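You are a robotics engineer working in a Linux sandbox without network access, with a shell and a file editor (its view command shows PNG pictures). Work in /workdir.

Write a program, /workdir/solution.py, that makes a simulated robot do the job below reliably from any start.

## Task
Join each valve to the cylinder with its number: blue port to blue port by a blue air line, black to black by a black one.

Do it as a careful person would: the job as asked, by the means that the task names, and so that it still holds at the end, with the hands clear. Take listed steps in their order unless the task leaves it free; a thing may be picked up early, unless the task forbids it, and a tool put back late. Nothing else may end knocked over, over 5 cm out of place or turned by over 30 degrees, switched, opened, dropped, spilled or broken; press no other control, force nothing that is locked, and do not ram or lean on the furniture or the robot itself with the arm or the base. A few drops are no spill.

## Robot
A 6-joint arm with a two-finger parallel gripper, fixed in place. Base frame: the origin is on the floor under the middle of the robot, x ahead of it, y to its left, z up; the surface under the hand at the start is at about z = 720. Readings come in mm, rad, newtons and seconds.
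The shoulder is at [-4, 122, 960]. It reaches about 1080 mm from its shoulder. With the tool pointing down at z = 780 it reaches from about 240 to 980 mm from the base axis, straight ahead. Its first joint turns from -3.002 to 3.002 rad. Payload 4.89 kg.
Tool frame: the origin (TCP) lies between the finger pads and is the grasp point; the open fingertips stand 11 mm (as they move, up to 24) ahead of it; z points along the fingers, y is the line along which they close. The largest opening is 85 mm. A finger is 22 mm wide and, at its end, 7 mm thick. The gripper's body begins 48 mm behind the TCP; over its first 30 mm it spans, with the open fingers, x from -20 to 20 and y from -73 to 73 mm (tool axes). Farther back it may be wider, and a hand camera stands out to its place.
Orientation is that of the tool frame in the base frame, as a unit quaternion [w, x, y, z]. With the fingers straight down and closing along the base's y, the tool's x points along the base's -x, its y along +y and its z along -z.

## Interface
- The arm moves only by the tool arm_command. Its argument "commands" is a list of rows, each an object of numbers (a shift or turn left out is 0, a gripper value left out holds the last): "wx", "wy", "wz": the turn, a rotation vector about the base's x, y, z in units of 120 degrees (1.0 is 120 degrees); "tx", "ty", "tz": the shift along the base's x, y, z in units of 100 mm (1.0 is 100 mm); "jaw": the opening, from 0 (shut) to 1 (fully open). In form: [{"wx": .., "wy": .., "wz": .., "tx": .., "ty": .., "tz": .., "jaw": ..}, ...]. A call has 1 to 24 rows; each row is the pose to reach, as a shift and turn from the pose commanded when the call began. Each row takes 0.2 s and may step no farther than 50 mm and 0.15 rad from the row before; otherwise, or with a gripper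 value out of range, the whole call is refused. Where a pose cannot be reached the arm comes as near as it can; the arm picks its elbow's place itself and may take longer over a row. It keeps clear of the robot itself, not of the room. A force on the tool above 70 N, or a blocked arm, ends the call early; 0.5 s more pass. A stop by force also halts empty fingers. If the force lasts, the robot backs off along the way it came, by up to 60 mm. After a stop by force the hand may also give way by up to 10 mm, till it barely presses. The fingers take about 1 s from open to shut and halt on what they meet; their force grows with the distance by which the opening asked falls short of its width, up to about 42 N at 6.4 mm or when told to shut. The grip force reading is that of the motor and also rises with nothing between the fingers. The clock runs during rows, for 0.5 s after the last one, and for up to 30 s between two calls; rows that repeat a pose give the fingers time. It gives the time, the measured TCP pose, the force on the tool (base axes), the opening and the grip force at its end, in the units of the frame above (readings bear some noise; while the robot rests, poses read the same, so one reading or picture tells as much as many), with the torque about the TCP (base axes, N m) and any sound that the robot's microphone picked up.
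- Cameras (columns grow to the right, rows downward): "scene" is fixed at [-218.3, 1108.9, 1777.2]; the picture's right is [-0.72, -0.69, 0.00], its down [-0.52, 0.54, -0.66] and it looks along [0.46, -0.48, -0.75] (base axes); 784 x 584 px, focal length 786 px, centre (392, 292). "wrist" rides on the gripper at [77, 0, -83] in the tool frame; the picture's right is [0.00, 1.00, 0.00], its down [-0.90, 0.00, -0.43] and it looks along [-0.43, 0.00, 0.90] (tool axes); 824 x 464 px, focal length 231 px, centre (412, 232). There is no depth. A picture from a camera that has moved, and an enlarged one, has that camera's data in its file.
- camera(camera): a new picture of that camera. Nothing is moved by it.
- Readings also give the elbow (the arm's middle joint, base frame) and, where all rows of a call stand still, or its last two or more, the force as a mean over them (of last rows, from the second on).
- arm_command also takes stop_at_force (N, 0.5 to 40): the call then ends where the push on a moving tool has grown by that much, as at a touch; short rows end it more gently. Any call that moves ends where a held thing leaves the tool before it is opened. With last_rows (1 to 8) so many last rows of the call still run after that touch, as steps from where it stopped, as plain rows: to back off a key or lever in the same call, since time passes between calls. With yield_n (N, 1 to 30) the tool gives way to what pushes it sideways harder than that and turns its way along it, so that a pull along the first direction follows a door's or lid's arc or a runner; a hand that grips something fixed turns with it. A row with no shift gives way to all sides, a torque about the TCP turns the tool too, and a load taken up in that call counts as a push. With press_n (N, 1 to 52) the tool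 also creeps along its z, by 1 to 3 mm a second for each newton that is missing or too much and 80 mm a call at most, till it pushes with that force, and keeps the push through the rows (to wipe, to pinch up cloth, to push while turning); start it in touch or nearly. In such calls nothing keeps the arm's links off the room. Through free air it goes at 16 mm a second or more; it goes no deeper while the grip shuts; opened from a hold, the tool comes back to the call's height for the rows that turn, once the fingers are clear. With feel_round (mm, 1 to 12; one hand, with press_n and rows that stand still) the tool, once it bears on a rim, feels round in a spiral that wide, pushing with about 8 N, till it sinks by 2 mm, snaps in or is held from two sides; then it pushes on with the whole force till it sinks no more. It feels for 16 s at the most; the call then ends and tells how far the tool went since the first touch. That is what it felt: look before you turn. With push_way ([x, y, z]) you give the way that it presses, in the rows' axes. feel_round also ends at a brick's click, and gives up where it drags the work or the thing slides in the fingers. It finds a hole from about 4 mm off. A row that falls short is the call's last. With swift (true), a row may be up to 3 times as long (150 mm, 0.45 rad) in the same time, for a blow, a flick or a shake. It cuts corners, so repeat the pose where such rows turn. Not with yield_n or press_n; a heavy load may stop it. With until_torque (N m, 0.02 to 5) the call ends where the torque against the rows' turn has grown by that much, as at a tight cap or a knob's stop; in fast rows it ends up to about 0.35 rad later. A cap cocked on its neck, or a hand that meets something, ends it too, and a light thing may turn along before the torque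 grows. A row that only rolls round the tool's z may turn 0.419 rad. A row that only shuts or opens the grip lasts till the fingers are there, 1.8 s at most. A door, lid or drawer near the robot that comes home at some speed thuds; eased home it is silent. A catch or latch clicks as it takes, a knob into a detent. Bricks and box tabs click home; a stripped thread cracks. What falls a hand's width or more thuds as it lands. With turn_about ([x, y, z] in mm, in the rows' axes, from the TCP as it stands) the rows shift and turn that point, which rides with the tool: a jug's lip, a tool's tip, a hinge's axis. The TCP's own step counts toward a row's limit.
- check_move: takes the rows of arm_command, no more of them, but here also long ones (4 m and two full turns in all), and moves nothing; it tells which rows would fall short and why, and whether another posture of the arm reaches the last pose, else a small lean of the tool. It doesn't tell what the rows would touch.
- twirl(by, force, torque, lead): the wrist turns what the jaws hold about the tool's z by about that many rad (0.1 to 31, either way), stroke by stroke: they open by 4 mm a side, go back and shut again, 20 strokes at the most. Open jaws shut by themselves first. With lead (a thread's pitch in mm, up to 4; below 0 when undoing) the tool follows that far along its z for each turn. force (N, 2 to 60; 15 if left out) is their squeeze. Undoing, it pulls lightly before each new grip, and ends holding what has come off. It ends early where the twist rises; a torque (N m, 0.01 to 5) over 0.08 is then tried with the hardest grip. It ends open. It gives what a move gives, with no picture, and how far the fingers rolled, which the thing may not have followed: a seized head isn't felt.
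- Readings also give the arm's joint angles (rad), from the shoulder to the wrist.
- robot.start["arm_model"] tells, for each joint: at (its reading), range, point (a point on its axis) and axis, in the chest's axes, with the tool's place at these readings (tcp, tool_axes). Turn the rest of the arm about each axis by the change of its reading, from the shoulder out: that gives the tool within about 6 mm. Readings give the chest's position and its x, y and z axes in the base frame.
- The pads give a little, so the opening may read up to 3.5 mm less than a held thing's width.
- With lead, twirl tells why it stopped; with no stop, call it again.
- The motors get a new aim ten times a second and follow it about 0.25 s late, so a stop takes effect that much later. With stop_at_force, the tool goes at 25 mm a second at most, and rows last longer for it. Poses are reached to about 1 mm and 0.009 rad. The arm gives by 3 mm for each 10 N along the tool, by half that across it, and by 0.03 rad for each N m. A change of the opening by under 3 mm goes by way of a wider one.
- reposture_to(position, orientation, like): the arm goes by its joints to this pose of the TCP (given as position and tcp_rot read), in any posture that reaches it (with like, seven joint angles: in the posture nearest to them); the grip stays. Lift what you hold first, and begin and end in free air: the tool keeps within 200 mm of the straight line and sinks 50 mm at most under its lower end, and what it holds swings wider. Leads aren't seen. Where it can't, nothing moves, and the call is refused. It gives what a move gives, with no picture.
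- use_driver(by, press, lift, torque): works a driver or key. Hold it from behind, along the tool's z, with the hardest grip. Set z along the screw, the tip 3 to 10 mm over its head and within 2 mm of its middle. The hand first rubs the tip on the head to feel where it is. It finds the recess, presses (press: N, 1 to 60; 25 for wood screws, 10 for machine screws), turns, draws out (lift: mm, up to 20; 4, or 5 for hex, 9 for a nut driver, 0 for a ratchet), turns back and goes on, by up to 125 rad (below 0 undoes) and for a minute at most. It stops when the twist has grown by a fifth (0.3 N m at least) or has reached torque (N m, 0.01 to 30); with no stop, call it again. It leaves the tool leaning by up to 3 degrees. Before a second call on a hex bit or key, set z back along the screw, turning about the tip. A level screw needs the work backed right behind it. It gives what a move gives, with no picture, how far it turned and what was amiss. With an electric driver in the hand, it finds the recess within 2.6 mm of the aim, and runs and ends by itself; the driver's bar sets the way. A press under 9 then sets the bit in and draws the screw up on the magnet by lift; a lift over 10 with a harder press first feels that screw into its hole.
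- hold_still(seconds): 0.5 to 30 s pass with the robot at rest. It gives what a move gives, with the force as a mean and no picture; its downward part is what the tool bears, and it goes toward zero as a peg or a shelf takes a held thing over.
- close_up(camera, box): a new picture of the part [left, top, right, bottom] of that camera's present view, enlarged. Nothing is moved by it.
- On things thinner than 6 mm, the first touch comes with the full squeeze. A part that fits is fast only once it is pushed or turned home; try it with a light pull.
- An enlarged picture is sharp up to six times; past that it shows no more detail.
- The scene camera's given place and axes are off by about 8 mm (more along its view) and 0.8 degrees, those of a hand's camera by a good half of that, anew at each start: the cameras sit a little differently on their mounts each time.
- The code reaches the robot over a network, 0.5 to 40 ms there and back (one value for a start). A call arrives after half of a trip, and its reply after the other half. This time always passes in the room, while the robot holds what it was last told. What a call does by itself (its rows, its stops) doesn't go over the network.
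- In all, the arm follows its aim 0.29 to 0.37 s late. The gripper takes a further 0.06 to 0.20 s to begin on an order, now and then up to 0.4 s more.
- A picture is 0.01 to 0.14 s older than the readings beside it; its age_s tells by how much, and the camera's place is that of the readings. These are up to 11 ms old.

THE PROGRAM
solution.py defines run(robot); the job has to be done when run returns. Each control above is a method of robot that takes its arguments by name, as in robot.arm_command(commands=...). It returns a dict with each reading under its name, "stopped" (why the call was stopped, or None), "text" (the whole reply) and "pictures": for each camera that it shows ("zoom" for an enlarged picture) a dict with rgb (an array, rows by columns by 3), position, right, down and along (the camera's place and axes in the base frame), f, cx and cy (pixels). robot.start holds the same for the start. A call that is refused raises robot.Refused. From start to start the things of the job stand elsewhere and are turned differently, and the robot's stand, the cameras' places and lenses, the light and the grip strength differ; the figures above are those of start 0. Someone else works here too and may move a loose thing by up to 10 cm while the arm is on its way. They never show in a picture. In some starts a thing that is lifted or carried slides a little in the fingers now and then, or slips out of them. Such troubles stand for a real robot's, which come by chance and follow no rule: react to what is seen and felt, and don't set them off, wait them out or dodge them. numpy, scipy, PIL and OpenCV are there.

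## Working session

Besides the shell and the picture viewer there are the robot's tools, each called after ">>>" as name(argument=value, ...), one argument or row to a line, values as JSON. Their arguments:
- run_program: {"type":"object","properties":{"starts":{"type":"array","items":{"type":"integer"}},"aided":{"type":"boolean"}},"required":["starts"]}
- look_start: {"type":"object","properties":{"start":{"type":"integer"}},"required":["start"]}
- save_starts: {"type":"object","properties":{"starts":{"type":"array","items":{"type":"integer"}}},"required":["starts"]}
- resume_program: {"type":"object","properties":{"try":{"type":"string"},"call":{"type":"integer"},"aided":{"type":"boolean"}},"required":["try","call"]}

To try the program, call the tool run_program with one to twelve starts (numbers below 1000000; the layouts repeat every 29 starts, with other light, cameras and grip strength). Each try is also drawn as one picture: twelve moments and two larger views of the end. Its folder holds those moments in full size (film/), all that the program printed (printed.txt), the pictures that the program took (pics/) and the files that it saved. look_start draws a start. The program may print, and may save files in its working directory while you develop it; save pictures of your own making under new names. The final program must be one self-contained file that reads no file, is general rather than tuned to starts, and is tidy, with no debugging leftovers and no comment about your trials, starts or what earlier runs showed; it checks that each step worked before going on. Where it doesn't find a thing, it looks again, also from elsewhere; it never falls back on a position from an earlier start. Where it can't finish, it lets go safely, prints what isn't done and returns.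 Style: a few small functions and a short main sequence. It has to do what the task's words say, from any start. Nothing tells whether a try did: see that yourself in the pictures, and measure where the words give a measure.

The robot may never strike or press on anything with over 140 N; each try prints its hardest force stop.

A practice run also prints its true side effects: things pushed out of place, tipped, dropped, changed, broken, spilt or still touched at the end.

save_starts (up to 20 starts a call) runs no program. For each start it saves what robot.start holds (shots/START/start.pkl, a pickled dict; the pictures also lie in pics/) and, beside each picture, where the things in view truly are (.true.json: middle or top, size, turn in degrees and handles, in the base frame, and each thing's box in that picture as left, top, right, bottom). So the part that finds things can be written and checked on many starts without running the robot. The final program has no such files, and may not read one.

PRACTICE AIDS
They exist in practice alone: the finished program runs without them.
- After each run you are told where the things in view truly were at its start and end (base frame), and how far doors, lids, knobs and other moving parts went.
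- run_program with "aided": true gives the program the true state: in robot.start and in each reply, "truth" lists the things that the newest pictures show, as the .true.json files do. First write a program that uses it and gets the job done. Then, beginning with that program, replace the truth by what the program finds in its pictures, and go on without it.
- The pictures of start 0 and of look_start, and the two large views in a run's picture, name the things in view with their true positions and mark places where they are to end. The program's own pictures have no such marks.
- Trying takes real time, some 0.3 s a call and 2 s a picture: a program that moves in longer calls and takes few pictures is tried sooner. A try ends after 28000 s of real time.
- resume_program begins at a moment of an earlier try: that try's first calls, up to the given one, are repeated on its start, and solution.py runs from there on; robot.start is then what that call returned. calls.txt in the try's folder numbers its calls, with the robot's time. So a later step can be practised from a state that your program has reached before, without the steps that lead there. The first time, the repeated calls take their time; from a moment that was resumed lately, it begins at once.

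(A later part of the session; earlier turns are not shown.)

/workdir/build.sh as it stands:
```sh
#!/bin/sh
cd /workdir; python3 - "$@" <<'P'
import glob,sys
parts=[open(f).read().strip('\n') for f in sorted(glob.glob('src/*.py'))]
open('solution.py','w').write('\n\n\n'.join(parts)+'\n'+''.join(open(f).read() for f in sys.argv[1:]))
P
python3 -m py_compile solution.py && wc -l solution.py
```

```bash
cd /workdir; cat src/f_plan.py src/h_main.py
```

```text
# ---------------------------------------------------------------- where the hand fits

PAD_HALF_WIDTH, PAD_END = 11.0, 23.4
OPENING = 24.0
FLAT = 32 * DEG     # the least angle between fingers and coupling at which the hand clears the table
REACH = 260.0       # how far from its port a line's loose end can lie


@functools.cache
def hand_points(opening):
    """Points all over the hand, in the tool's axes; the gap between the pads counts as part of it."""
    half = opening / 2
    boxes = [(-PAD_HALF_WIDTH, PAD_HALF_WIDTH, half + 7, -14, PAD_END, 2), (-9, 9, half + 13.5, -16, 16, 3),
             (-13, 13, half + 28, -40, -18, 5), (-20, 20, 55, -60, -40, 7), (-20, 20, 68, -85, -60, 7),
             (-37, 37, 42, -240, -88, 10), (-53, -31, 17, -121, -85, 6), (37, 97, 14, -117, -85, 6)]
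    span = lambda low, high, step: np.linspace(low, high, int((high - low) / step) + 2)
    points = []
    for low, high, width, back, front, step in boxes:
        block = np.stack(np.meshgrid(span(low, high, step), span(-width, width, step), span(back, front, step)), axis=-1)
        skin = np.ones(block.shape[:3], bool)
        skin[1:-1, 1:-1, 1:-1] = False
        points.append(block[skin])
    return np.concatenate(points)


@functools.cache
def in_fingers(slant):
    """Where a lying coupling comes to sit in the tool's axes, if the fingers meet its axis at this angle."""
    forward, up = np.array([np.sin(slant), 0, np.cos(slant)]), np.array([np.cos(slant), 0, -np.sin(slant)])
    pad = np.mgrid[-PAD_HALF_WIDTH:PAD_HALF_WIDTH:89j, 0:1, 0:PAD_END:95j].reshape(3, -1).T
    chord = pad[np.abs(pad @ up - (pad @ up).min() - 5.2) < 0.2]
    return Coupling(chord.mean(axis=0) + 2 * forward, forward)


def slant_of(held):
    return np.arctan2(held.axis[0], held.axis[2])


def holding(held, coupling, yaw):
    """The pose, with about this yaw, that brings a held coupling to the place of another one."""
    rough = attitude(yaw, np.arccos(-coupling.axis[2]) - slant_of(held))
    now = rough @ held.axis
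    turn = np.cross(now, coupling.axis) / np.sinc(np.arccos(np.clip(now @ coupling.axis, -1, 1)) / np.pi)
    return Pose.placing(held.centre, coupling.centre, Rotation.from_rotvec(turn).as_matrix() @ rough)


@dataclass
class Grip:
    """A way to take a lying coupling. With a skew, the fingers turn it as they shut."""
    coupling: Coupling
    slant: float = FLAT
    skew: float = 0.0
    gap: float = OPENING
    cost: float = 0.0
    direct: bool = True     # whether it can go into its port as it is taken

    @property
    def opening(self):
        return round(self.gap + 25 * abs(self.skew))

    @property
    def pose(self):
        yaw, rise = bearing(self.coupling.axis) + self.skew, self.coupling.axis[2]
        turned = Coupling(self.coupling.centre, heading(yaw) * np.sqrt(1 - rise ** 2) + rise * UP)
        return holding(in_fingers(self.slant), turned, yaw)


def clutter(arm, pile, grip, own):
    """A cost for what the hand meets when it comes down for this grip; `own` is the coupling to be taken."""
    pose = grip.pose
    if not all(arm.kinematics.reaches(pose.shifted(UP * lift)) for lift in (0, 45)):
        return np.inf
    points = pose.world(hand_points(grip.opening))
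    points = points[points[:, 2] < TABLE + 90]
    height, fixed = points[:, 2] - TABLE, pile.grid.read(pile.fixed, points, 0)
    if height.min() < 0 or (height < fixed + 4)[fixed > 0].any():
        return np.inf
    cost = 0.0
    for other in pile.couplings:
        if other is not own:
            level = np.column_stack([points[:, :2], np.maximum(points[:, 2], other.centre[2])])
            room = min(other.distance(level, -8, 8).min() - BODY_RADIUS, other.distance(level, CONE_END, STEM_END - 2).min() - 4)
            cost += max(0.0, 1.5 - room) ** 2 / 2
    lowest = points[(height < 2 * HOSE_RADIUS + 1) & (grip.coupling.distance(points, -60, STEM_END) > BODY_RADIUS + 3)]
    return cost + 12 * pile.grid.read(pile.hoses, lowest, 0).sum() / max(len(lowest), 20)


def best_grip(arm, bench, pile, coupling, key, trailing):
    """The cheapest way to take this coupling to a port, or None."""
    options = []
    jaws = [(0, OPENING, 0), (0, 17, 1.5), (15, OPENING, 1.2), (-15, OPENING, 1.2), (35, OPENING, 7), (-35, OPENING, 7)]
    for slant, (skew, gap, cost) in itertools.product([32, 40, 48, 55, 62, 76, 90, 105, 120], jaws):
        grip = Grip(coupling, slant * DEG, skew * DEG, gap)
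        cost += clutter(arm, pile, grip, coupling)
        options.append(replace(grip, cost=cost + 6 + abs(slant - 76) / 60, direct=False))
        if slant < 60 and abs(skew) < 20:
            options.append(replace(grip, cost=cost + ((slant - 32) / 13) ** 2))
    for grip in sorted(options, key=lambda grip: grip.cost):
        if grip.cost < np.inf and (not grip.direct or plug_pose(arm, bench, in_fingers(grip.slant), key, trailing)):
            return grip
    return None


def staging_grip(arm, pile, coupling, held, tether):
    """A low grip at a free place near by, where a held coupling can be laid down and taken again."""
    places = pile.grid.points()[::15, ::15][pile.room[::15, ::15] > 40] + UP * BODY_RADIUS
    yaws = np.arange(24) * np.pi / 12
    costs = np.linalg.norm(places - coupling.centre, axis=1)[:, None] / 70
    if tether is None:
        costs = costs + np.abs(wrap(yaws - bearing(coupling.axis))) / 0.7
    else:
        reach = np.linalg.norm((places - tether)[:, :2], axis=1)[:, None]
        costs = costs + np.abs(wrap(yaws - bearing(places - tether)[:, None])) / 0.6 + np.maximum(0, reach - REACH) / 10
    for index in np.argsort(costs, axis=None)[:2500]:
        place = Coupling(places[index // len(yaws)], heading(yaws[index % len(yaws)]))
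        if pile.grid.read(pile.hoses, place.at(np.arange(-30.0, 36, 2)), 0).any():
            continue
        fits = lambda slant: all(clutter(arm, pile, Grip(place, slant, skew), coupling) < 0.5 for skew in (0, 0.2, -0.2))
        slant = next(filter(fits, (FLAT, 44 * DEG)), None)
        if slant and fits(slant_of(held)):
            return Grip(place, slant)
    raise Trouble("there is no free place to take the coupling anew")


def resting_place(pile, taken, port, outward):
    """Open table for the loose end of a line that is plugged into this port, away from the points `taken`."""
    places = pile.grid.points()[::8, ::8]
    free = cKDTree(np.array([port, *taken])[:, :2]).query(places[..., :2])[0]
    offset = (places - port) * [1, 1, 0]
    reach = np.linalg.norm(offset, axis=2)
    worth = (np.minimum(pile.room[::8, ::8], 110) + np.minimum(free, 45) + 100 * (offset @ outward) / reach
             - np.maximum(0, reach - REACH) - 0.2 * np.maximum(0, REACH - reach))
    return places[np.unravel_index(worth.argmax(), worth.shape)]


def seated(port):
    return Coupling(port + SEAT * UP, -UP)


def arch(one, other):
    """Roughly where the hose runs between two plugged ports."""
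    angle = np.linspace(0, np.pi, 30)[:, None]
    rise = np.sqrt(HOSE_LENGTH ** 2 - np.sum((one - other) ** 2)) * 0.4
    return one + (other - one) * (1 - np.cos(angle)) / 2 + UP * (SEAT - CONE_END + rise * np.sin(angle))


def hand_fits(arm, bench, pose, key):
    """Whether the hand keeps clear of the blocks and of the couplings in other ports."""
    hand = hand_points(14)
    points = pose.world(hand)
    floor = np.where(hand[:, 2] < -15, bench.roof(points) + 6, bench.ports[key][2] - 6)
    return (arm.kinematics.reaches(pose) and (points[:, 2] > floor).all()
            and all(seated(bench.ports[other]).distance(points, CONE_END + 4, 0).min() > BODY_RADIUS + 3
                    for other in bench.plugged - {key}))


def plug_pose(arm, bench, held, key, trailing, side=np.zeros(3), failed=()):
    """The best pose that seats the held coupling in a port, or None.

    The hose runs to the point `trailing`, the hand comes in from `side`, and `failed` are yaws to avoid.
    """
    port, others = bench.ports[key], bench.plugged - {key, bench.mate(key)}
    hoses = np.reshape([arch(bench.ports[other], bench.ports[bench.mate(other)]) for other in others if other[0] == 0], (-1, 3))
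    hand, yaw = hand_points(OPENING), arm.kinematics.angles(arm.pose)[0]
    best = np.inf, None
    for lean in np.arange(0, 360, 10) * DEG:
        pose = holding(held, seated(port), lean)
        if not all(hand_fits(arm, bench, pose.shifted(by), key) for by in (0, 18 * side + 22 * UP, 35 * side + 55 * UP)):
            continue
        cost = 0.6 * abs(arm.kinematics.angles(pose)[0] - yaw) + 3 * max(0.0, heading(lean) @ unit((trailing - port) * [1, 1, 0]) + 0.1)
        cost += 3 * np.exp(-(wrap(lean - np.array(failed)) / 0.7) ** 2).sum()
        if len(hoses):
            points = pose.world(hand[hand[:, 2] < -15])
            distance, nearest = cKDTree(points[:, :2]).query(hoses[:, :2], k=12)
            under = np.where(distance < 8, points[nearest, 2], np.inf).min(axis=1)
            cost += np.clip((hoses[:, 2] - under) / 30, 0, 1) @ np.exp((port[2] + 40 - hoses[:, 2]) / 60)
            cost += 4 * np.exp(-(np.linalg.norm((hoses - pose.world(CAMERA_IN_TOOL))[:, :2], axis=1).min() / 40) ** 2)
        best = min(best, (cost, pose), key=lambda option: option[0])
    return best[1]
# ---------------------------------------------------------------- the job

class Job:
    """Plugs the lines in, one end after the other."""

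    def __init__(self, arm, bench):
        self.arm, self.bench = arm, bench
        self.pile = None        # the last survey, for as long as it should hold
        self.load = None        # the held coupling, and where it can be put down
        self.picks = []         # where couplings were reached for
        self.rests = []         # where the present line's loose end was let down
        self.setbacks = 0       # how often a step has failed with the present line
        scene = Picture.of(arm.robot.start["pictures"]["scene"])
        areas = [Grid.around(at_height(bench.centre + side * 330 * bench.along, TABLE), bench.along, bench.across,
                             (340, 440), 1.0).points() for side in (1, -1)]
        blue = [np.mean((scene.sample(area, blueness(scene.rgb)) > 0.5) & scene.sees(area)) for area in areas]
        self.outward = np.outer([1, -1] if blue[0] > blue[1] else [-1, 1], bench.along)

    def order(self):
        """The valves' ports: the inner colour first, and first those far from their pile."""
        keys = [(0, colour, place) for colour in (1, 0) for place in range(4)]
        return sorted(keys, key=lambda key: (-key[1], self.bench.ports[key] @ self.outward[key[1]]))

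    def untouched(self, colour):
        """How many lines of this colour are in no port."""
        return sum(not {(0, colour, place), self.bench.mate((0, colour, place))} & self.bench.plugged for place in range(4))

    def failures(self, coupling):
        return sum(np.linalg.norm(coupling.centre - place) < 10 for place in self.picks)

    def survey(self, colour):
        """The views of a pile and what they show. After each setback it is seen from other places."""
        shift = 50 * min(self.setbacks, 1) * heading(2.4 * self.setbacks)
        views = prepared(photograph_pile(self.arm, self.bench, self.outward[colour], shift), COLOURS[colour], self.arm.table)
        return views, read_pile(views, self.bench, self.outward[colour])

    def pick(self, pile, grip, colour, tether=None):
        """Take a coupling so that it can be plugged in."""
        self.picks.append(grip.coupling.centre)
        log('take', round(grip.slant / DEG), round(grip.skew / DEG), grip.gap, grip.direct, grip.cost)
        held = take(self.arm, grip, colour)
        if not (grip.direct and holds_coupling(self.arm)):
            grip = staging_grip(self.arm, pile, grip.coupling, held, tether)
            held = take_anew(self.arm, held, grip, colour)
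        self.load = held, grip.coupling
        return held

    def let_go(self, colour):
        """Put down what the hand holds, and take the hand up."""
        load, self.load = self.load, None
        if load and self.arm.opening > 9:
            with contextlib.suppress(Trouble):
                lay_down(self.arm, *load, colour)
        withdraw(self.arm)

    def resting_place(self, pile, line, key):
        taken = [point for other in pile.lines if other is not line for point in other.points]
        self.rests.append(resting_place(pile, taken + self.rests, self.bench.ports[key], self.outward[key[1]]))
        log('rest', (self.rests[-1] - self.bench.centre) @ np.transpose([self.bench.across, self.bench.along]))
        return self.rests[-1]

    def plug(self, held, key, trailing, side=np.zeros(3)):
        plug(self.arm, self.bench, held, key, trailing, side)
        self.load = None
        withdraw(self.arm)

    def first_end(self, key):
        """Plug any line of the port's colour into this port, with its other end on open table."""
        arm, bench, colour, port = self.arm, self.bench, key[1], self.bench.ports[key]
        pile, self.pile = self.pile or self.survey(colour)[1], None
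        all_whole = sum(line.ends[1] is not None for line in pile.lines) >= self.untouched(colour)
        lane = port + REACH * self.outward[colour]
        options = []
        for line in pile.lines:
            cost = 8 * min(pile.burden(line), 2) + np.linalg.norm((line.points - lane)[:, :2], axis=1).min() / 40
            for end in line.ends if line.ends[1] else () if all_whole else line.ends[:1]:
                grip = best_grip(arm, bench, pile, end, key, lane)
                if grip:
                    options.append((cost + grip.cost + 10 * self.failures(end) - 4 * (line.ends[1] is None), grip, line))
        log('first', [round(float(o[0]), 1) for o in options])
        if not pile.lines:
            self.outward[colour] *= -1
        if not options:
            raise Trouble("no line was found that can be taken")
        _, grip, line = min(options, key=lambda option: option[0])
        held = self.pick(pile, grip, colour)
        rest = self.resting_place(pile, line, key)
        lay_out(arm, held, grip.coupling.centre, rest, port)
        self.plug(held, key, rest, unit((rest - port) * [1, 1, 0]))

    def loose_end(self, key):
        """The pile, and in it the line that is plugged into this port, or None."""
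        arm, bench, colour = self.arm, self.bench, key[1]
        views, pile = self.survey(colour)
        single = [line for line in pile.lines if line.ends[1] is None]
        single = [line for line in single if all(line.ends[0].clarity > other.ends[0].clarity - 0.08 for other in single)]
        whole = [line for line in pile.lines if line.ends[1] is not None]
        if len(single) == 1 and len(whole) == self.untouched(colour) and all(line.lead > 0.06 for line in whole):
            return pile, single[0]
        anchor = seated(bench.ports[key])
        target = anchor.centre + 70 * self.outward[colour] + 30 * UP
        pictures = arm.tour([(target, 380, bearing(bench.across) + yaw * DEG, 12 * DEG) for yaw in (-90, -30, 30, 90)])
        pile = read_pile(views + prepared(pictures, COLOURS[colour], arm.table), bench, self.outward[colour], [anchor])
        return pile, next((line for line in pile.lines if line.ends[1] is anchor and line.lead > 0.04), None)

    def second_end(self, key):
        """Plug in the line that comes from this port's mate. If its end can't be had, lay the line out anew."""
        arm, bench, colour, mate = self.arm, self.bench, key[1], self.bench.mate(key)
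        tether, self.pile = bench.ports[mate], None
        pile, line = self.loose_end(mate)
        grip = line and self.failures(line.ends[0]) < 2 and best_grip(arm, bench, pile, line.ends[0], key, tether)
        log('second', line and (line.ends[0].centre - bench.centre) @ np.transpose([bench.across, bench.along]), line and np.linalg.norm((line.ends[0].centre - tether)[:2]), bool(grip))
        if grip:
            held = self.pick(pile, grip, colour, tether)
            lead_over(arm, held, tether, bench.ports[key])
            self.plug(held, key, tether)
            rest = [other for other in pile.lines if other is not line]
            self.pile = replace(pile, lines=rest) if rest else None
        else:
            rest, spare = self.resting_place(pile, line, mate), self.resting_place(pile, line, mate)
            held = unplug(arm, bench, mate, rest)
            self.load = held, Coupling(spare + BODY_RADIUS * UP, -self.outward[colour])
            lay_out(arm, held, (rest + tether) / 2, rest, tether)
            self.plug(held, mate, rest, unit((rest - tether) * [1, 1, 0]))

    def open_ports(self, valve):
        return [key for key in (valve, self.bench.mate(valve)) if key not in self.bench.plugged]

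    def join(self, valve):
        """Join a valve's port to its cylinder's."""
        self.rests, self.setbacks = [], 0
        for _ in range(10):
            free = self.open_ports(valve)
            if not free:
                return
            try:
                (self.first_end if len(free) == 2 else self.second_end)(free[0])
            except Trouble as trouble:
                log('TROUBLE', trouble)
                print(f"Trying again: {trouble}.")
                self.setbacks += 1
                self.let_go(valve[1])


def run(robot):
    arm = Arm(robot)
    job = Job(arm, measure_bench(arm))
    for valve in job.order():
        job.join(valve)
    final_pictures(arm, job.bench)
```

```bash
cd /workdir; cat src/g_act.py; cat dev/hooks.py; cat dev/off.py; cat dev/t7.py; cat dev/mkres.py
```

```text
# ---------------------------------------------------------------- handling

OVER_ALL = TABLE + 260      # the hand passes over the plugged hoses at this height
CARRY = TABLE + 180         # a coupling is carried at this height
DANGLE = TABLE + 440        # held at this height, a line hangs free


def close_view(arm, guess, colour):
    return prepared([arm.look_at(guess.at(np.array([CONE_END, STEM_END])), 16)], COLOURS[colour], arm.table)


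def holds_coupling(arm):
    return 11.5 < arm.opening < 15.0


def ease(arm, *goals, limit=5.0, step=10.0):
    """Move slowly; False if more than `limit` newtons stopped the move."""
    return arm.move(*goals, step=step, settle=0, stop_at_force=limit)


def carry(arm, *goals, **options):
    """The same, with a coupling in the fingers."""
    arrived = ease(arm, *goals, **options)
    if arm.opening < 9:
        raise Trouble("the coupling slipped out of the fingers")
    return arrived


def rise(arm, height):
    """Take the hand straight up. Where a hose holds it back, step aside and try again."""
    for turn in np.array([180, 90, 270, 0, 135, 225]) * DEG:
        if arm.pose.position[2] > height - 2 or ease(arm, arm.pose.raised(height), limit=3.5):
            return
        lower = arm.pose.shifted(-15 * UP).raised(min(arm.pose.position[2], TABLE + 100))
        ease(arm, lower, lower.shifted(70 * heading(lower.angles()[0] + turn)), limit=3.5)
    raise Trouble("the hand is caught in a hose")


def withdraw(arm):
    """Open the fingers and take the hand up."""
    arm.set_jaw(OPENING + 2)
    if arm.pose.position[2] < CARRY:
        ease(arm, arm.pose.shifted(-60 * arm.pose.axes[:, 2]), limit=3.5)
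    rise(arm, OVER_ALL)


def check_hold(arm, held, colour):
    """Where the coupling sits in the fingers now."""
    pose = arm.pose
    guess, closing = Coupling(pose.world(held.centre), pose.axes @ held.axis), pose.axes[:, 1]
    views = close_view(arm, guess, colour)

    def fit(start):
        square = np.cross(start.axis, closing)
        return fit_coupling(views, start, [3 * start.axis, 2 * square, 0.5 * closing], [0.12 * square, 0.02 * closing],
                            np.geomspace(1.2, 0.2, 12))

    found = refit(fit, views, guess, closing)
    # One picture tells the slant poorly, so a small change of it counts only in part.
    turn = found.axis - guess.axis
    axis = unit(found.axis - 0.6 * np.exp(-(turn @ turn) / 0.04) * turn)
    found = fit_coupling(views, Coupling(found.centre, axis), [axis, 1.5 * np.cross(axis, closing), 0.3 * closing], [],
                         np.geomspace(0.6, 0.2, 6))
    new = Coupling(pose.local(found.centre), found.axis @ pose.axes, found.clarity)
    log('hold', found.clarity, new.centre - held.centre, slant_of(new) / DEG, new.axis[1] / DEG, new.centre, arm.force)
    return new if found.clarity > 0.31 else replace(held, clarity=0.0)


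def shut_on(arm, coupling):
    """Shut the fingers on a coupling; where it then sits in them."""
    arm.set_jaw(0)
    log('grip', arm.opening, arm.force)
    if arm.opening < 11.5:
        raise Trouble("the fingers missed the coupling")
    return Coupling(arm.pose.local(coupling.centre) * [1, 0, 1], unit((coupling.axis @ arm.pose.axes) * [1, 0, 1]))


def take(arm, grip, colour):
    """Grip a coupling that lies on the table, after a last look at it."""
    arm.move(grip.pose.raised(OVER_ALL), grip.pose.shifted(UP * 42), jaw=grip.opening + 8)
    found = fit_lying(close_view(arm, grip.coupling, colour), grip.coupling, 3.0)
    log('hover', found.clarity, np.linalg.norm(found.centre - grip.coupling.centre))
    if found.clarity < 0.4:
        raise Trouble("the coupling is no longer where it lay")
    grip = replace(grip, coupling=found)
    arm.move(grip.pose.shifted(UP * 22), jaw=grip.opening, settle=0)
    arm.move(grip.pose, step=4, stop_at_force=6.0)
    return shut_on(arm, found)


def lay_down(arm, held, place, colour):
    """Bring the held coupling down onto this place on the table; how it sat in the fingers."""
    over = holding(held, place, bearing(place.axis))
    height = max(arm.pose.position[2], TABLE + 85)
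    if not carry(arm, arm.pose.raised(height), over.raised(height), over.shifted(UP * 25), limit=7.0):
        raise Trouble("the coupling cannot be laid down")
    held = check_hold(arm, held, colour)
    carry(arm, holding(held, place, bearing(place.axis)).shifted(UP * 0.5), step=5, limit=4.0)
    return held


def take_anew(arm, held, grip, colour):
    """Lay the held coupling down between the fingers and take it again with this lower grip."""
    slants = np.linspace(slant_of(lay_down(arm, held, grip.coupling, colour)), grip.slant, 6)
    arm.set_jaw(18)
    ease(arm, *[replace(grip, slant=slant).pose.shifted(UP) for slant in slants])
    views = close_view(arm, grip.coupling, colour)
    found = refit(lambda start: fit_lying(views, start, 2.0), views, grip.coupling, UP)
    log('caged', found.clarity, found.centre - grip.coupling.centre, wrap(bearing(found.axis) - bearing(grip.coupling.axis)) / DEG)
    if found.clarity < 0.4:
        raise Trouble("the coupling did not stay where it was laid")
    skew = wrap(bearing(grip.coupling.axis) - bearing(found.axis))
    arm.move(replace(grip, coupling=found, skew=skew - np.clip(skew, -0.3, 0.3)).pose, step=4, stop_at_force=6.0)
    held = check_hold(arm, shut_on(arm, found), colour)
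    if not holds_coupling(arm) or not held.clarity or slant_of(held) > 56 * DEG:
        raise Trouble("the coupling is held askew")
    return held


def lay_out(arm, held, start, rest, port):
    """Lift the line over `start` until it hangs free, and let its other end down at `rest`."""
    way = unit((port - rest) * [1, 1, 0])
    at = lambda place, z: holding(held, Coupling(at_height(place, z), unit(way - 0.45 * UP)), bearing(way))
    if not (carry(arm, arm.pose.raised(CARRY), at(start, DANGLE), at(rest + 15 * way, DANGLE), limit=7.0, step=15)
            and carry(arm, at(rest + 15 * way, DANGLE - 130))):
        raise Trouble("the line is caught")


def lead_over(arm, held, tether, port):
    """Lift a line's second end high enough for its hose to pass over the other couplings."""
    here = arm.pose.world(held.centre)
    middle = (here + port) / 2
    height = tether[2] + np.sqrt(max(REACH ** 2 - np.sum((middle - tether)[:2] ** 2), 130 ** 2))
    lean = arm.pose.angles()[0]
    if not carry(arm, arm.pose.shifted(UP * 70), holding(held, Coupling(at_height(middle, height), -UP), lean)):
        raise Trouble("the line is caught")


def push_home(arm, held, port):
    """Feel the coupling into the port below it; whether it snapped in at its full depth."""
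    arm.command([{}] * 4, press_n=20, feel_round=3, push_way=[0, 0, -1])
    gap = arm.pose.world(held.centre) - seated(port).centre
    log('pressed', gap, arm.reading.get('heard'), str(arm.reading['stopped'])[17:50], arm.force, '' if 'snap' in arm.reading['text'] else repr(arm.reading['text'][:400]))
    return "snap" in arm.reading["text"] and gap[2] < 2.5


def try_port(arm, held, key, port, lean, side):
    """Come down to the port from this side, which pushes hoses off it, and press the coupling in."""
    at = lambda offset: holding(held, seated(port + offset), lean)
    if not carry(arm, at(65 * side + UP * (CARRY - port[2] - SEAT))):
        raise Trouble("the line is caught")
    held = check_hold(arm, held, key[1])
    if carry(arm, at(18 * side + 22 * UP), at(22 * UP)):
        held = check_hold(arm, held, key[1])
        if carry(arm, at(17 * UP)) and push_home(arm, held, port):
            return True, held
        carry(arm, arm.pose.raised(at(22 * UP).position[2]), step=4, limit=25.0)
    rise(arm, CARRY - 30)
    return False, held


def plug(arm, bench, held, key, trailing, side):
    """Push the held coupling home in its port and let go. If it won't go in, come from other sides."""
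    outside = bearing(bench.across) + np.pi * key[0]
    failed = []
    for side in [side, *heading(outside + np.array([0, 90, -90, 180]) * DEG)]:
        pose = plug_pose(arm, bench, held, key, trailing, side, failed)
        if pose is not None:
            failed.append(pose.angles()[0])
            log('plug', key, round(wrap(failed[-1] - bearing(bench.across)) / DEG), side)
            done, held = try_port(arm, held, key, bench.ports[key], failed[-1], side)
            if done:
                bench.plugged.add(key)
                return
    raise Trouble("the coupling does not go into its port")


def grip_plugged(arm, bench, key, coupling, trailing):
    """Grip a coupling that stands in its port."""
    held = in_fingers(FLAT)
    pose = plug_pose(arm, bench, replace(held, centre=held.at(2.0)), key, trailing)
    if pose is None:
        raise Trouble("the hand does not fit at the port")
    pose = pose.shifted(coupling.centre - seated(bench.ports[key]).centre)
    back = pose.shifted(-60 * pose.axes[:, 2])
    arm.move(back.raised(OVER_ALL), jaw=OPENING + 4, settle=0)
    if not ease(arm, back, pose, limit=8.0):
        raise Trouble("the hand does not get to the plugged coupling")
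    return shut_on(arm, coupling)


def unplug(arm, bench, key, trailing):
    held = grip_plugged(arm, bench, key, seated(bench.ports[key]), trailing)
    bench.plugged.discard(key)
    carry(arm, arm.pose.shifted(UP * 30), step=4, limit=25.0)
    return held


# ---- development hooks
import pickle, time
np.set_printoptions(precision=1,suppress=True,linewidth=200)
_L=open('log.txt','a'); _S={'n':0}
def log(*a):
    t=_S['arm'].reading.get('time_s',0) if 'arm' in _S else 0
    print(f'{t:.0f}',*[f'{x:.2f}' if isinstance(x,(float,np.floating)) else x for x in a],file=_L,flush=True)
_init=Arm.__init__
def _i(self,robot): _init(self,robot); _S['arm']=self
Arm.__init__=_i
_mb=measure_bench
def measure_bench(arm):
    b=_mb(arm); pickle.dump((b.ports,b.partner,arm.camera_error,arm.table),open('bench.pkl','wb')); return b
def _dump(pics): return [(cv2.imencode('.png',q.rgb.astype(np.uint8))[1],q.camera.position,q.camera.axes,q.focal,q.centre) for q in pics]
_prep=prepared
def prepared(pictures,colour,*a):
    _S['colour']=colour; return _prep(pictures,colour,*a)
_rp=read_pile
def read_pile(pics,bench,outward,anchors=()):
    t=time.process_time(); p=_rp(pics,bench,outward,anchors); n=_S['n']; _S['n']+=1
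    pickle.dump((_dump(pics),_S['colour'],outward,[a.centre for a in anchors],set(bench.plugged)),open(f'sv{n:02d}.pkl','wb'))
    log(f'survey {n} {time.process_time()-t:.0f}s',_S['colour'],' '.join('('+','.join(f'{c.clarity:.2f}' if c else '-' for c in l.ends)+f' {l.score:.2f}/{l.lead:.2f} b{p.burden(l):.1f})' for l in p.lines))
    g=p.grid; P=g.points()+UP*3
    im=mean_seen(np.array([np.where(q.sees(P)[...,None],q.sample(P),np.nan) for q in pics[:6]]))
    im=np.ascontiguousarray(np.clip(im*1.2,0,255).astype(np.uint8)[...,::-1]); im[p.fixed>0]=im[p.fixed>0]*[.8,.8,1]
    for k,l in enumerate(p.lines): cv2.polylines(im,[np.round(g.cell(l.hose)[::-1].T*16).astype(np.int32)],False,[(0,0,255),(0,200,0),(255,0,255),(0,255,255),(255,255,255)][k%5],1,cv2.LINE_AA,4)
    for c in p.couplings: cv2.circle(im,tuple(int(x) for x in g.cell(c.at(24.))[::-1]),3,(0,0,255),1)
    cv2.imwrite(f'sv{n:02d}.jpg',im); return p
def final_pictures(arm,bench):
    pics=arm.tour([(bench.centre+20*UP,340,bearing(bench.across)+y*DEG,-42*DEG) for y in (-145,-115,-75,-40,40,75,115,145)],bench.ports+15*UP,30)
    pickle.dump((_dump(pics),set(bench.plugged)),open('final.pkl','wb'))
_cmd=Arm.command
def _c(self,rows,**o):
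    r=_cmd(self,rows,**o)
    if not r and 'feel_round' not in o: log('stopped',str(self.reading['stopped'])[:90],self.force,self.pose.position)
    return r
Arm.command=_c
_pl=Job.plug
def _p(self,*a):
    arm,bench=self.arm,self.bench
    try: return _pl(self,*a)
    finally:
        c=Picture.of(arm.robot.start['pictures']['scene']).project(bench.centre+UP*40)
        z=arm.robot.close_up(camera='scene',box=[int(max(0,c[0]-170)),int(max(0,c[1]-127)),int(min(784,c[0]+170)),int(min(584,c[1]+127))])
        _S['k']=_S.get('k',0)+1; log('scene',_S['k']); cv2.imwrite(f'sc{_S["k"]:02d}.jpg',z['pictures']['zoom']['rgb'][...,::-1])
Job.plug=_p
import sys,pickle,json,time,glob; sys.path.insert(0,'/workdir/dev')
exec('\n'.join(open(f).read() for f in sorted(glob.glob('/workdir/src/*.py'))))
from mont import mont
np.set_printoptions(precision=2,suppress=True,linewidth=200)
def log(*a): print(*a)
def undump(L): return [Picture(cv2.imdecode(r,1).astype(np.float32),Pose(p,a),f,c) for r,p,a,f,c in L]
def setup(run):
    s=int(run.rstrip('/').split('start')[-1])%29
    class R: start=pickle.load(open(f'/workdir/shots/{s}/start.pkl','rb'))
    arm=Arm(R); ports,partner,arm.camera_error,arm.table=pickle.load(open(f'{run}/bench.pkl','rb'))
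    return arm,Bench(ports,partner)
def load_survey(run,n):
    arm,bench=setup(run); L,colour,outward,anchors,bench.plugged=pickle.load(open(f'{run}/sv{n:02d}.pkl','rb'))
    return arm,bench,prepared(undump(L),colour,arm.table),outward,[Coupling(a,-UP) for a in anchors]
def zoompic(run,n,arm):
    f=f'{run}/pics/{n:03d}_zoom.json'; d=json.load(open(f)); d['rgb']=cv2.imread(f[:-4]+'png')[...,::-1]; return Picture.of(d).corrected(arm.camera_error)
exec(open('/workdir/dev/off.py').read())
def hose_cloud(pictures, table, centre, half=85, th=0.3):
    grid=Grid.around(centre,X,Y,(2*half,2*half),0.8)
    points=grid.points()+np.arange(1.,110,2)[:,None,None,None]*UP
    best=0
    for colour in COLOURS:
        layers=[]
        for view in prepared(pictures,colour,table):
            px=int(9*view.focal/np.linalg.norm(view.camera.position-centre-40*UP))|1
            share,relief=np.moveaxis(view.relief,2,0)
            thin=np.tanh(cv2.morphologyEx(np.ascontiguousarray(relief),cv2.MORPH_TOPHAT,cv2.getStructuringElement(cv2.MORPH_ELLIPSE,(px,px))))
            img=(share*(0.35+0.65*thin)).astype(np.float32)
            layers.append(view.sample(points,img)*view.sees(points))
        layers=np.sort(layers,axis=0)
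        best=np.maximum(best,(layers[0]+2*layers[1]+layers[2])/4)
    return points,best
def draw(pics,P,centre,k=0):
    q=pics[k]; im=np.ascontiguousarray(q.rgb[...,::-1].astype(np.uint8))
    P=P[np.argsort(P[:,2])]; col=cv2.applyColorMap(np.clip((P[:,2]-centre[2])*2.3,0,255).astype(np.uint8)[:,None],cv2.COLORMAP_JET)[:,0]
    for p,c in zip(q.project(P),col): cv2.circle(im,tuple(int(x) for x in p),1,tuple(int(x) for x in c),-1)
    return im
def plan(P,centre,bench,half=85):
    im=np.full((4*half+1,4*half+1,3),255,np.uint8); P=P[np.argsort(P[:,2])]
    f=lambda p:(int(2*half+2*(p-centre)@bench.along),int(2*half+2*(p-centre)@bench.across))
    for p in bench.ports.reshape(-1,3): cv2.circle(im,f(p),16,(0,0,0),1)
    col=cv2.applyColorMap(np.clip((P[:,2]-centre[2])*2.3,0,255).astype(np.uint8)[:,None],cv2.COLORMAP_JET)[:,0] if len(P) else []
    for p,c in zip(P,col): cv2.circle(im,f(p),1,tuple(int(x) for x in c),-1)
    return im
if __name__=='__main__':
    ims=[]
    for run in ('014_start10','014_start25'):
        run='/workdir/runs/'+run
        arm,bench=setup(run); L,pl=pickle.load(open(f'{run}/final.pkl','rb')); pics=undump(L)
        for key in ((1,0,1),(0,1,2)):
            c=bench.ports[key]; t=time.time(); pts,sc=hose_cloud(pics,arm.table,c); print(time.time()-t,[(sc>x).sum() for x in (.3,.4,.5,.6)])
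            g=Grid.around(c+30*UP,bench.along,bench.across,(170,170),2.); ims.append(np.ascontiguousarray(pics[2].sample(g.points())[...,::-1].astype(np.uint8)))
            ims+=[plan(pts[sc>x],c,bench) for x in (.45,.6,.72)]
    mont(ims,'/workdir/dev/v.png',4,341)
"""usage: mkres.py RUN BODYFILE  -> solution.py = src + hooks + resume harness"""
import sys,pickle,base64,subprocess,numpy as np
run,body=sys.argv[1:3]; s=int(run.split('start')[-1])
st=pickle.load(open(f'/workdir/shots/{s}/start.pkl','rb'))
st={k:v for k,v in st.items() if k!='truth'}
for p in st['pictures'].values(): p['rgb']=np.zeros(np.shape(p['rgb']),np.uint8)
import zlib
blob=base64.b64encode(zlib.compress(pickle.dumps((st,pickle.load(open(f'/workdir/runs/{run}/bench.pkl','rb'))))))
open('/workdir/dev/_res.py','w').write(f'''
import base64,zlib
def resumed(robot):
    st,(ports,partner,err,table)=pickle.loads(zlib.decompress(base64.b64decode({blob!r})))
    now=robot.start; robot.start=st
    arm=Arm(robot); arm.reading=now; arm.camera_error,arm.table=err,table
    return arm,Bench(ports,partner)
def snap(arm,name,point,margin=30):
    cv2.imwrite(name+'.jpg',arm.look_at(point,margin).rgb[...,::-1].astype(np.uint8))
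def scene(arm,bench,name):
    c=Picture.of(arm.robot.start['pictures']['scene']).project(bench.centre+UP*40)
    z=arm.robot.close_up(camera='scene',box=[int(max(0,c[0]-170)),int(max(0,c[1]-127)),int(min(784,c[0]+170)),int(min(584,c[1]+127))])
    cv2.imwrite(name+'.jpg',z['pictures']['zoom']['rgb'][...,::-1])
'''+open(body).read())
subprocess.run(['/workdir/build.sh','dev/hooks.py','dev/_res.py'])
```

```bash
cd /workdir; ./build.sh dev/hooks.py; ls runs; cat dev/mont.py; python3 dev/mont.py 4 480 runs/014_start10/sc0[2468].jpg runs/014_start17/sc0[2468].jpg runs/014_start21/sc0[2468].jpg runs/014_start25/sc0[2468].jpg
```

```text
1470 solution.py
003_start0
004_start0
005_start0
006_start0
007_start10
007_start13
007_start17
007_start22
007_start25
007_start5
008_start0
008_start10
008_start15
008_start17
008_start21
008_start22
008_start25
008_start3
008_start9
009_start0
010_start0
010_start10
010_start14
010_start17
010_start21
010_start25
010_start7
010_start9
011_start21
012_start0
013_start0
013_start10
013_start17
013_start21
014_start10
014_start17
014_start21
014_start25
015_start15
015_start22
015_start7
015_start9
016_start15
017_start15
018_start15
import sys, numpy as np, cv2, pickle
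def load(f):
    if f.endswith('.pkl'): return pickle.load(open(f,'rb'))[0]['rgb'][...,::-1].copy()
    return cv2.imread(f)
def mont(files,out,cols=2,w=824,label=True):
    ims=[]
    for f in files:
        i=load(f) if isinstance(f,str) else f
        i=cv2.resize(i,(w,int(i.shape[0]*w/i.shape[1])),interpolation=cv2.INTER_AREA)
        if label and isinstance(f,str): cv2.putText(i,f.split('/')[-1],(4,14),0,0.45,(0,255,255),1)
        ims.append(i)
    rows=[]
    for k in range(0,len(ims),cols):
        r=ims[k:k+cols]; h=max(i.shape[0] for i in r)
        row=np.zeros((h,w*cols,3),np.uint8)
        for j,i in enumerate(r): row[:i.shape[0],j*w:(j+1)*w]=i
        rows.append(row)
    cv2.imwrite(out,np.vstack(rows))
if __name__=='__main__':
    mont(sys.argv[3:],'/workdir/dev/v.png',int(sys.argv[1]),int(sys.argv[2]))
```

View /workdir/dev/v.png

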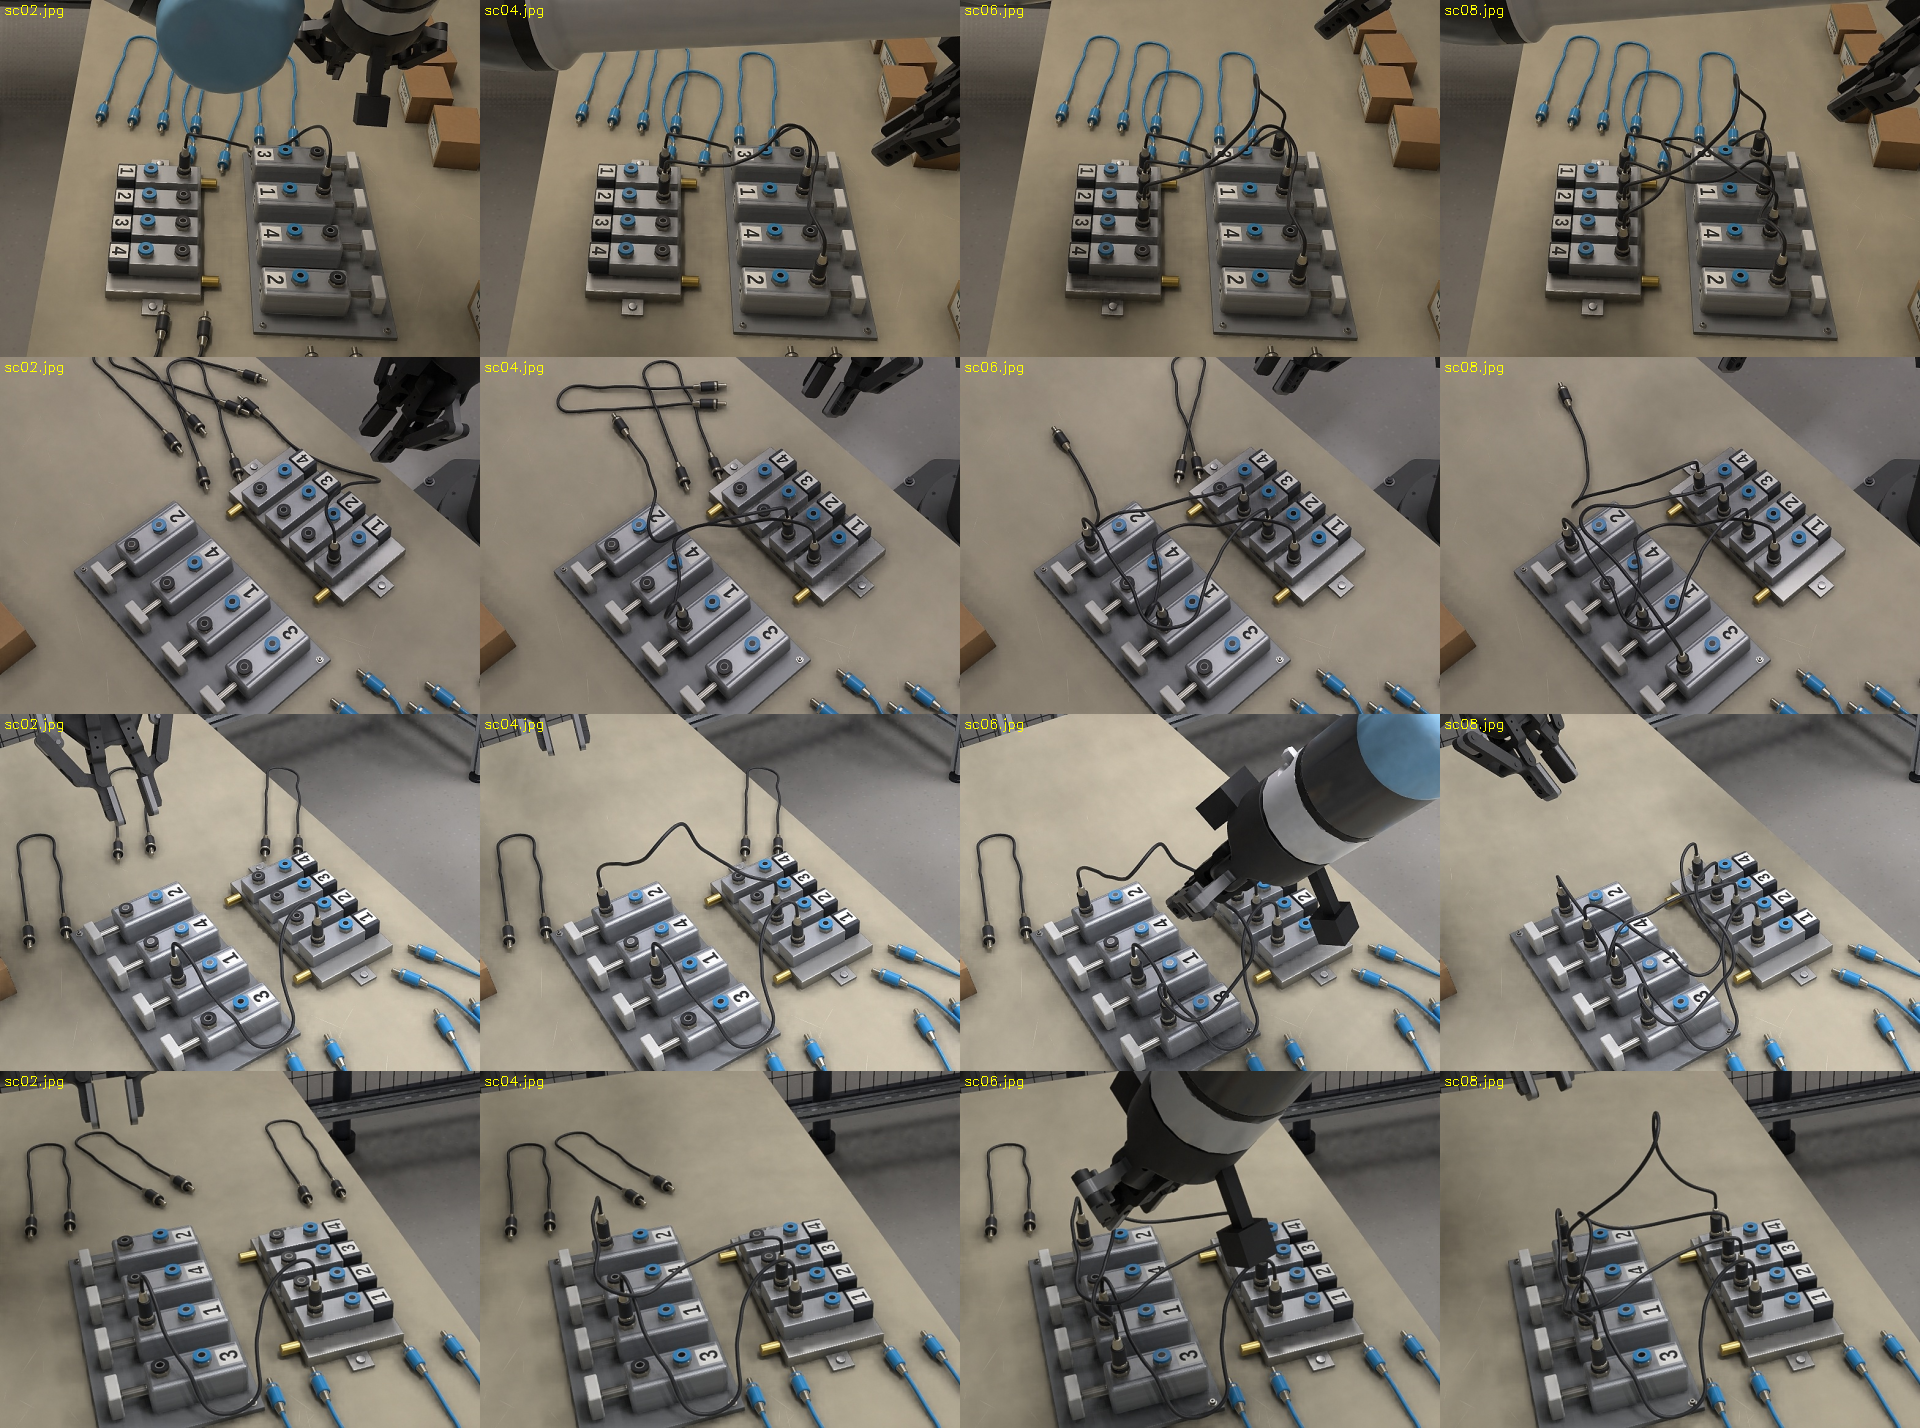

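```bash
cd /workdir; cat dev/e1.py; for s in 7 9 15; do echo == $s; grep -n -E "plug|pressed|TROUBLE|scene" runs/015_start$s/log.txt | cut -c1-110 | awk 'NR<=400' | grep -B2 -A1 -E "pressed.*None" | head -14; done; sed -n 1,3p runs/015_start7/calls.txt
```

```text
def run(robot):
    arm,bench=resumed(robot); key=(0,1,2); bench.plugged={(0,1,3),(1,1,2)}; port=bench.ports[key]
    held=Coupling(np.array([-8.4,.3,20.8]),np.array([np.sin(33*DEG),0,np.cos(33*DEG)])); lean=arm.pose.angles()[0]
    at=lambda offset: holding(held, seated(port + offset), lean)
    carry(arm,at(35*UP),step=4,limit=25)
    w=-bench.across
    for k,R in enumerate((40,55,70)):
        ok=carry(arm,at(35*UP-20*w),at(14.5*UP-20*w),at(14.5*UP+14*w),at(8*UP+25*w),at(8*UP+R*w),step=8); print(ok,arm.force,arm.pose.position-at(0*UP).position); snap(arm,f'a{k}0',port+R*w/2,50)
        ok=carry(arm,at(8*UP+25*w),at(14.5*UP+14*w),at(14.5*UP),step=8); print(ok,arm.force,arm.pose.position-at(0*UP).position); snap(arm,f'a{k}1',port)
        ok=carry(arm,at(40*UP),step=5); snap(arm,f'a{k}2',port)
    carry(arm,at(17*UP))
    print(push_home(arm,held,port),arm.pose.world(held.centre)-seated(port).centre)
== 7
51:408 scene 5
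57:450 plug (1, 1, 3) -65 [0. 0. 0.]
60:475 pressed [-3.2  1.1  4.8] None  it sank and bears again, or is h [-1.1 -0.2  8.1] "time_s: 475.4\npositi
61:480 plug (1, 1, 3) -85 [0.7 0.7 0. ]
--
96:738 scene 9
102:782 plug (1, 0, 1) -125 [0. 0. 0.]
105:805 pressed [-0.4 -0.7  3.3] None  it sank and bears again, or is h [-1.   0.5  9.7] "time_s: 805.0\nposit
106:809 plug (1, 0, 1) 45 [0.7 0.7 0. ]
--
109:815 TROUBLE the line is caught
116:900 plug (1, 0, 1) -125 [0. 0. 0.]
119:920 pressed [-0.4  0.9  4. ] None  it sank and bears again, or is h [ 0.1  0.7 10.7] "time_s: 920.0\nposit
120:924 plug (1, 0, 1) 45 [0.7 0.7 0. ]
== 9
21:195 scene 2
27:241 plug (0, 1, 2) -5 [ 0.7 -0.7 -0. ]
30:276 pressed [ 1.7 -0.6  2.5] None  [-0.5  0.5  6.6] "time_s: 276.1\nposition: [366.3, 481.2, 789.8]\ntcp_ro
31:281 plug (0, 1, 2) -15 [-0.7 -0.7  0. ]
--
55:463 scene 5
61:508 plug (1, 1, 3) 155 [0. 0. 0.]
64:546 pressed [-20.6 -29.1   3. ] None  [1.8 0.3 7.5] 'time_s: 546.2\nposition: [443.8, 647.6, 791.6]\ntcp_ro
65:551 plug (1, 1, 3) -65 [0.7 0.7 0. ]
--
176:1334 scene 15
182:1374 plug (1, 0, 2) -95 [0. 0. 0.]
185:1399 pressed [2.  0.2 6.2] None  it sank and bears again, or is h [-0.7  0.1  8.4] "time_s: 1398.8\npositi
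186:1403 plug (1, 0, 2) -45 [0.7 0.7 0. ]
== 15
21:190 scene 2
27:234 plug (0, 1, 2) -5 [ 0.7 -0.7 -0. ]
30:256 pressed [-0.2  0.1  4. ] None  it sank and bears again, or is h [-0.5 -0.4  9.4] "time_s: 256.5\npositi
31:261 plug (0, 1, 2) -15 [-0.7 -0.7  0. ]
34:278 pressed [0.6 0.4 4.4] None  it sank and bears again, or is h [-0.2 -0.2  9.1] "time_s: 278.2\nposition:
35:283 plug (0, 1, 2) 55 [ 0.7 -0.7  0. ]
38:301 pressed [-0.5 -0.5  4.1] None  it sank and bears again, or is h [ 0.1 -0.5 10.1] "time_s: 300.6\npositi
39:305 plug (0, 1, 2) 135 [-0.7  0.7  0. ]
42:321 pressed [ 0.4 -0.   4.1] None  it sank and bears again, or is h [-0.4 -0.8  6.4] "time_s: 320.9\npositi
43:326 plug (0, 1, 2) 155 [0.7 0.7 0. ]
46:354 pressed [ 1.3  2.9 10.6] None  [ 0.2 -0.1  7.8] "time_s: 354.3\nposition: [367.7, 471.1, 798.0]\ntcp_ro
47:359 scene 3
48:359 TROUBLE the coupling does not go into its port
56:449 plug (0, 1, 2) -15 [ 0.9 -0.5 -0. ]
1 3.6 s arm_command
2 3.6 s close_up
3 5.9 s arm_command
```

```bash
cd /workdir; awk '$2>=1330 && $2<=1345' runs/015_start9/calls.txt; awk '$2>=734 && $2<=745' runs/015_start7/calls.txt;  awk '$2>=380 && $2<=392' runs/015_start15/calls.txt; grep -E "plug|pressed" runs/015_start9/log.txt | cut -c1-70 | tail -32; python3 dev/mont.py 3 640 runs/015_start9/sc15.jpg runs/015_start7/sc09.jpg runs/015_start15/sc03.jpg
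```

```text
460 1333.7 s arm_command
461 1333.7 s close_up
462 1337.3 s arm_command
463 1337.3 s close_up
464 1338.8 s arm_command
465 1338.8 s close_up
466 1340.5 s arm_command
467 1340.5 s close_up
468 1342.8 s arm_command
469 1342.8 s close_up
470 1344.2 s arm_command
471 1344.2 s close_up
263 737.9 s arm_command
264 737.9 s close_up
265 740.8 s arm_command
266 740.8 s close_up
267 743.1 s arm_command
268 743.1 s close_up
269 744.3 s arm_command
270 744.3 s close_up
135 380.9 s arm_command
136 383.9 s arm_command
1374 plug (1, 0, 2) -95 [0. 0. 0.]
1399 pressed [2.  0.2 6.2] None  it sank and bears again, or is h [-0.
1403 plug (1, 0, 2) -45 [0.7 0.7 0. ]
1413 plug (1, 0, 2) 125 [-0.7  0.7  0. ]
1512 plug (0, 0, 3) 5 [-0.6  0.8 -0. ]
1548 pressed [ 0.9 -0.1  3.3] None  [-0.4  0.3  6.7] "time_s: 1547.9\n
1553 plug (0, 0, 3) -5 [-0.7 -0.7  0. ]
1568 pressed [0.4 0.3 1. ] snap  it sank and bears again, or is h [-0.
1619 plug (1, 0, 2) -105 [0. 0. 0.]
1641 pressed [ 1.4 -1.5  8. ] None  it sank and bears again, or is h [
1645 plug (1, 0, 2) -45 [0.7 0.7 0. ]
1654 plug (1, 0, 2) -45 [-0.7  0.7  0. ]
1671 pressed [-0.8 -0.1  6.2] None  it sank and bears again, or is h [
1676 plug (1, 0, 2) -105 [ 0.7 -0.7  0. ]
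1699 pressed [ 1.1 -2.6  6.9] None  it sank and bears again, or is h [
1704 plug (1, 0, 2) 125 [-0.7 -0.7  0. ]
1797 plug (1, 0, 2) -95 [0. 0. 0.]
1820 pressed [-0.2 -0.8  5.5] None  it sank and bears again, or is h [
1825 plug (1, 0, 2) -45 [0.7 0.7 0. ]
1834 plug (1, 0, 2) -105 [-0.7  0.7  0. ]
1858 pressed [1.1 1.3 6.4] None  it sank and bears again, or is h [ 0.
1863 plug (1, 0, 2) 125 [ 0.7 -0.7  0. ]
1882 pressed [ 1.8 -0.   6.1] None  it sank and bears again, or is h [
1887 plug (1, 0, 2) 125 [-0.7 -0.7  0. ]
1904 pressed [2.1 0.  5. ] None  it sank and bears again, or is h [ 0.
1979 plug (1, 0, 2) -105 [0. 0. 0.]
2000 pressed [-0.5  0.1  5.8] None  it sank and bears again, or is h [
2005 plug (1, 0, 2) -45 [0.7 0.7 0. ]
2016 plug (1, 0, 2) -105 [-0.7  0.7  0. ]
2038 pressed [0.8 2.2 7.1] None  it sank and bears again, or is h [ 0.
2042 plug (1, 0, 2) 125 [ 0.7 -0.7  0. ]
2061 pressed [0.8 0.  1.6] snap  it sank and bears again, or is h [ 0.
```

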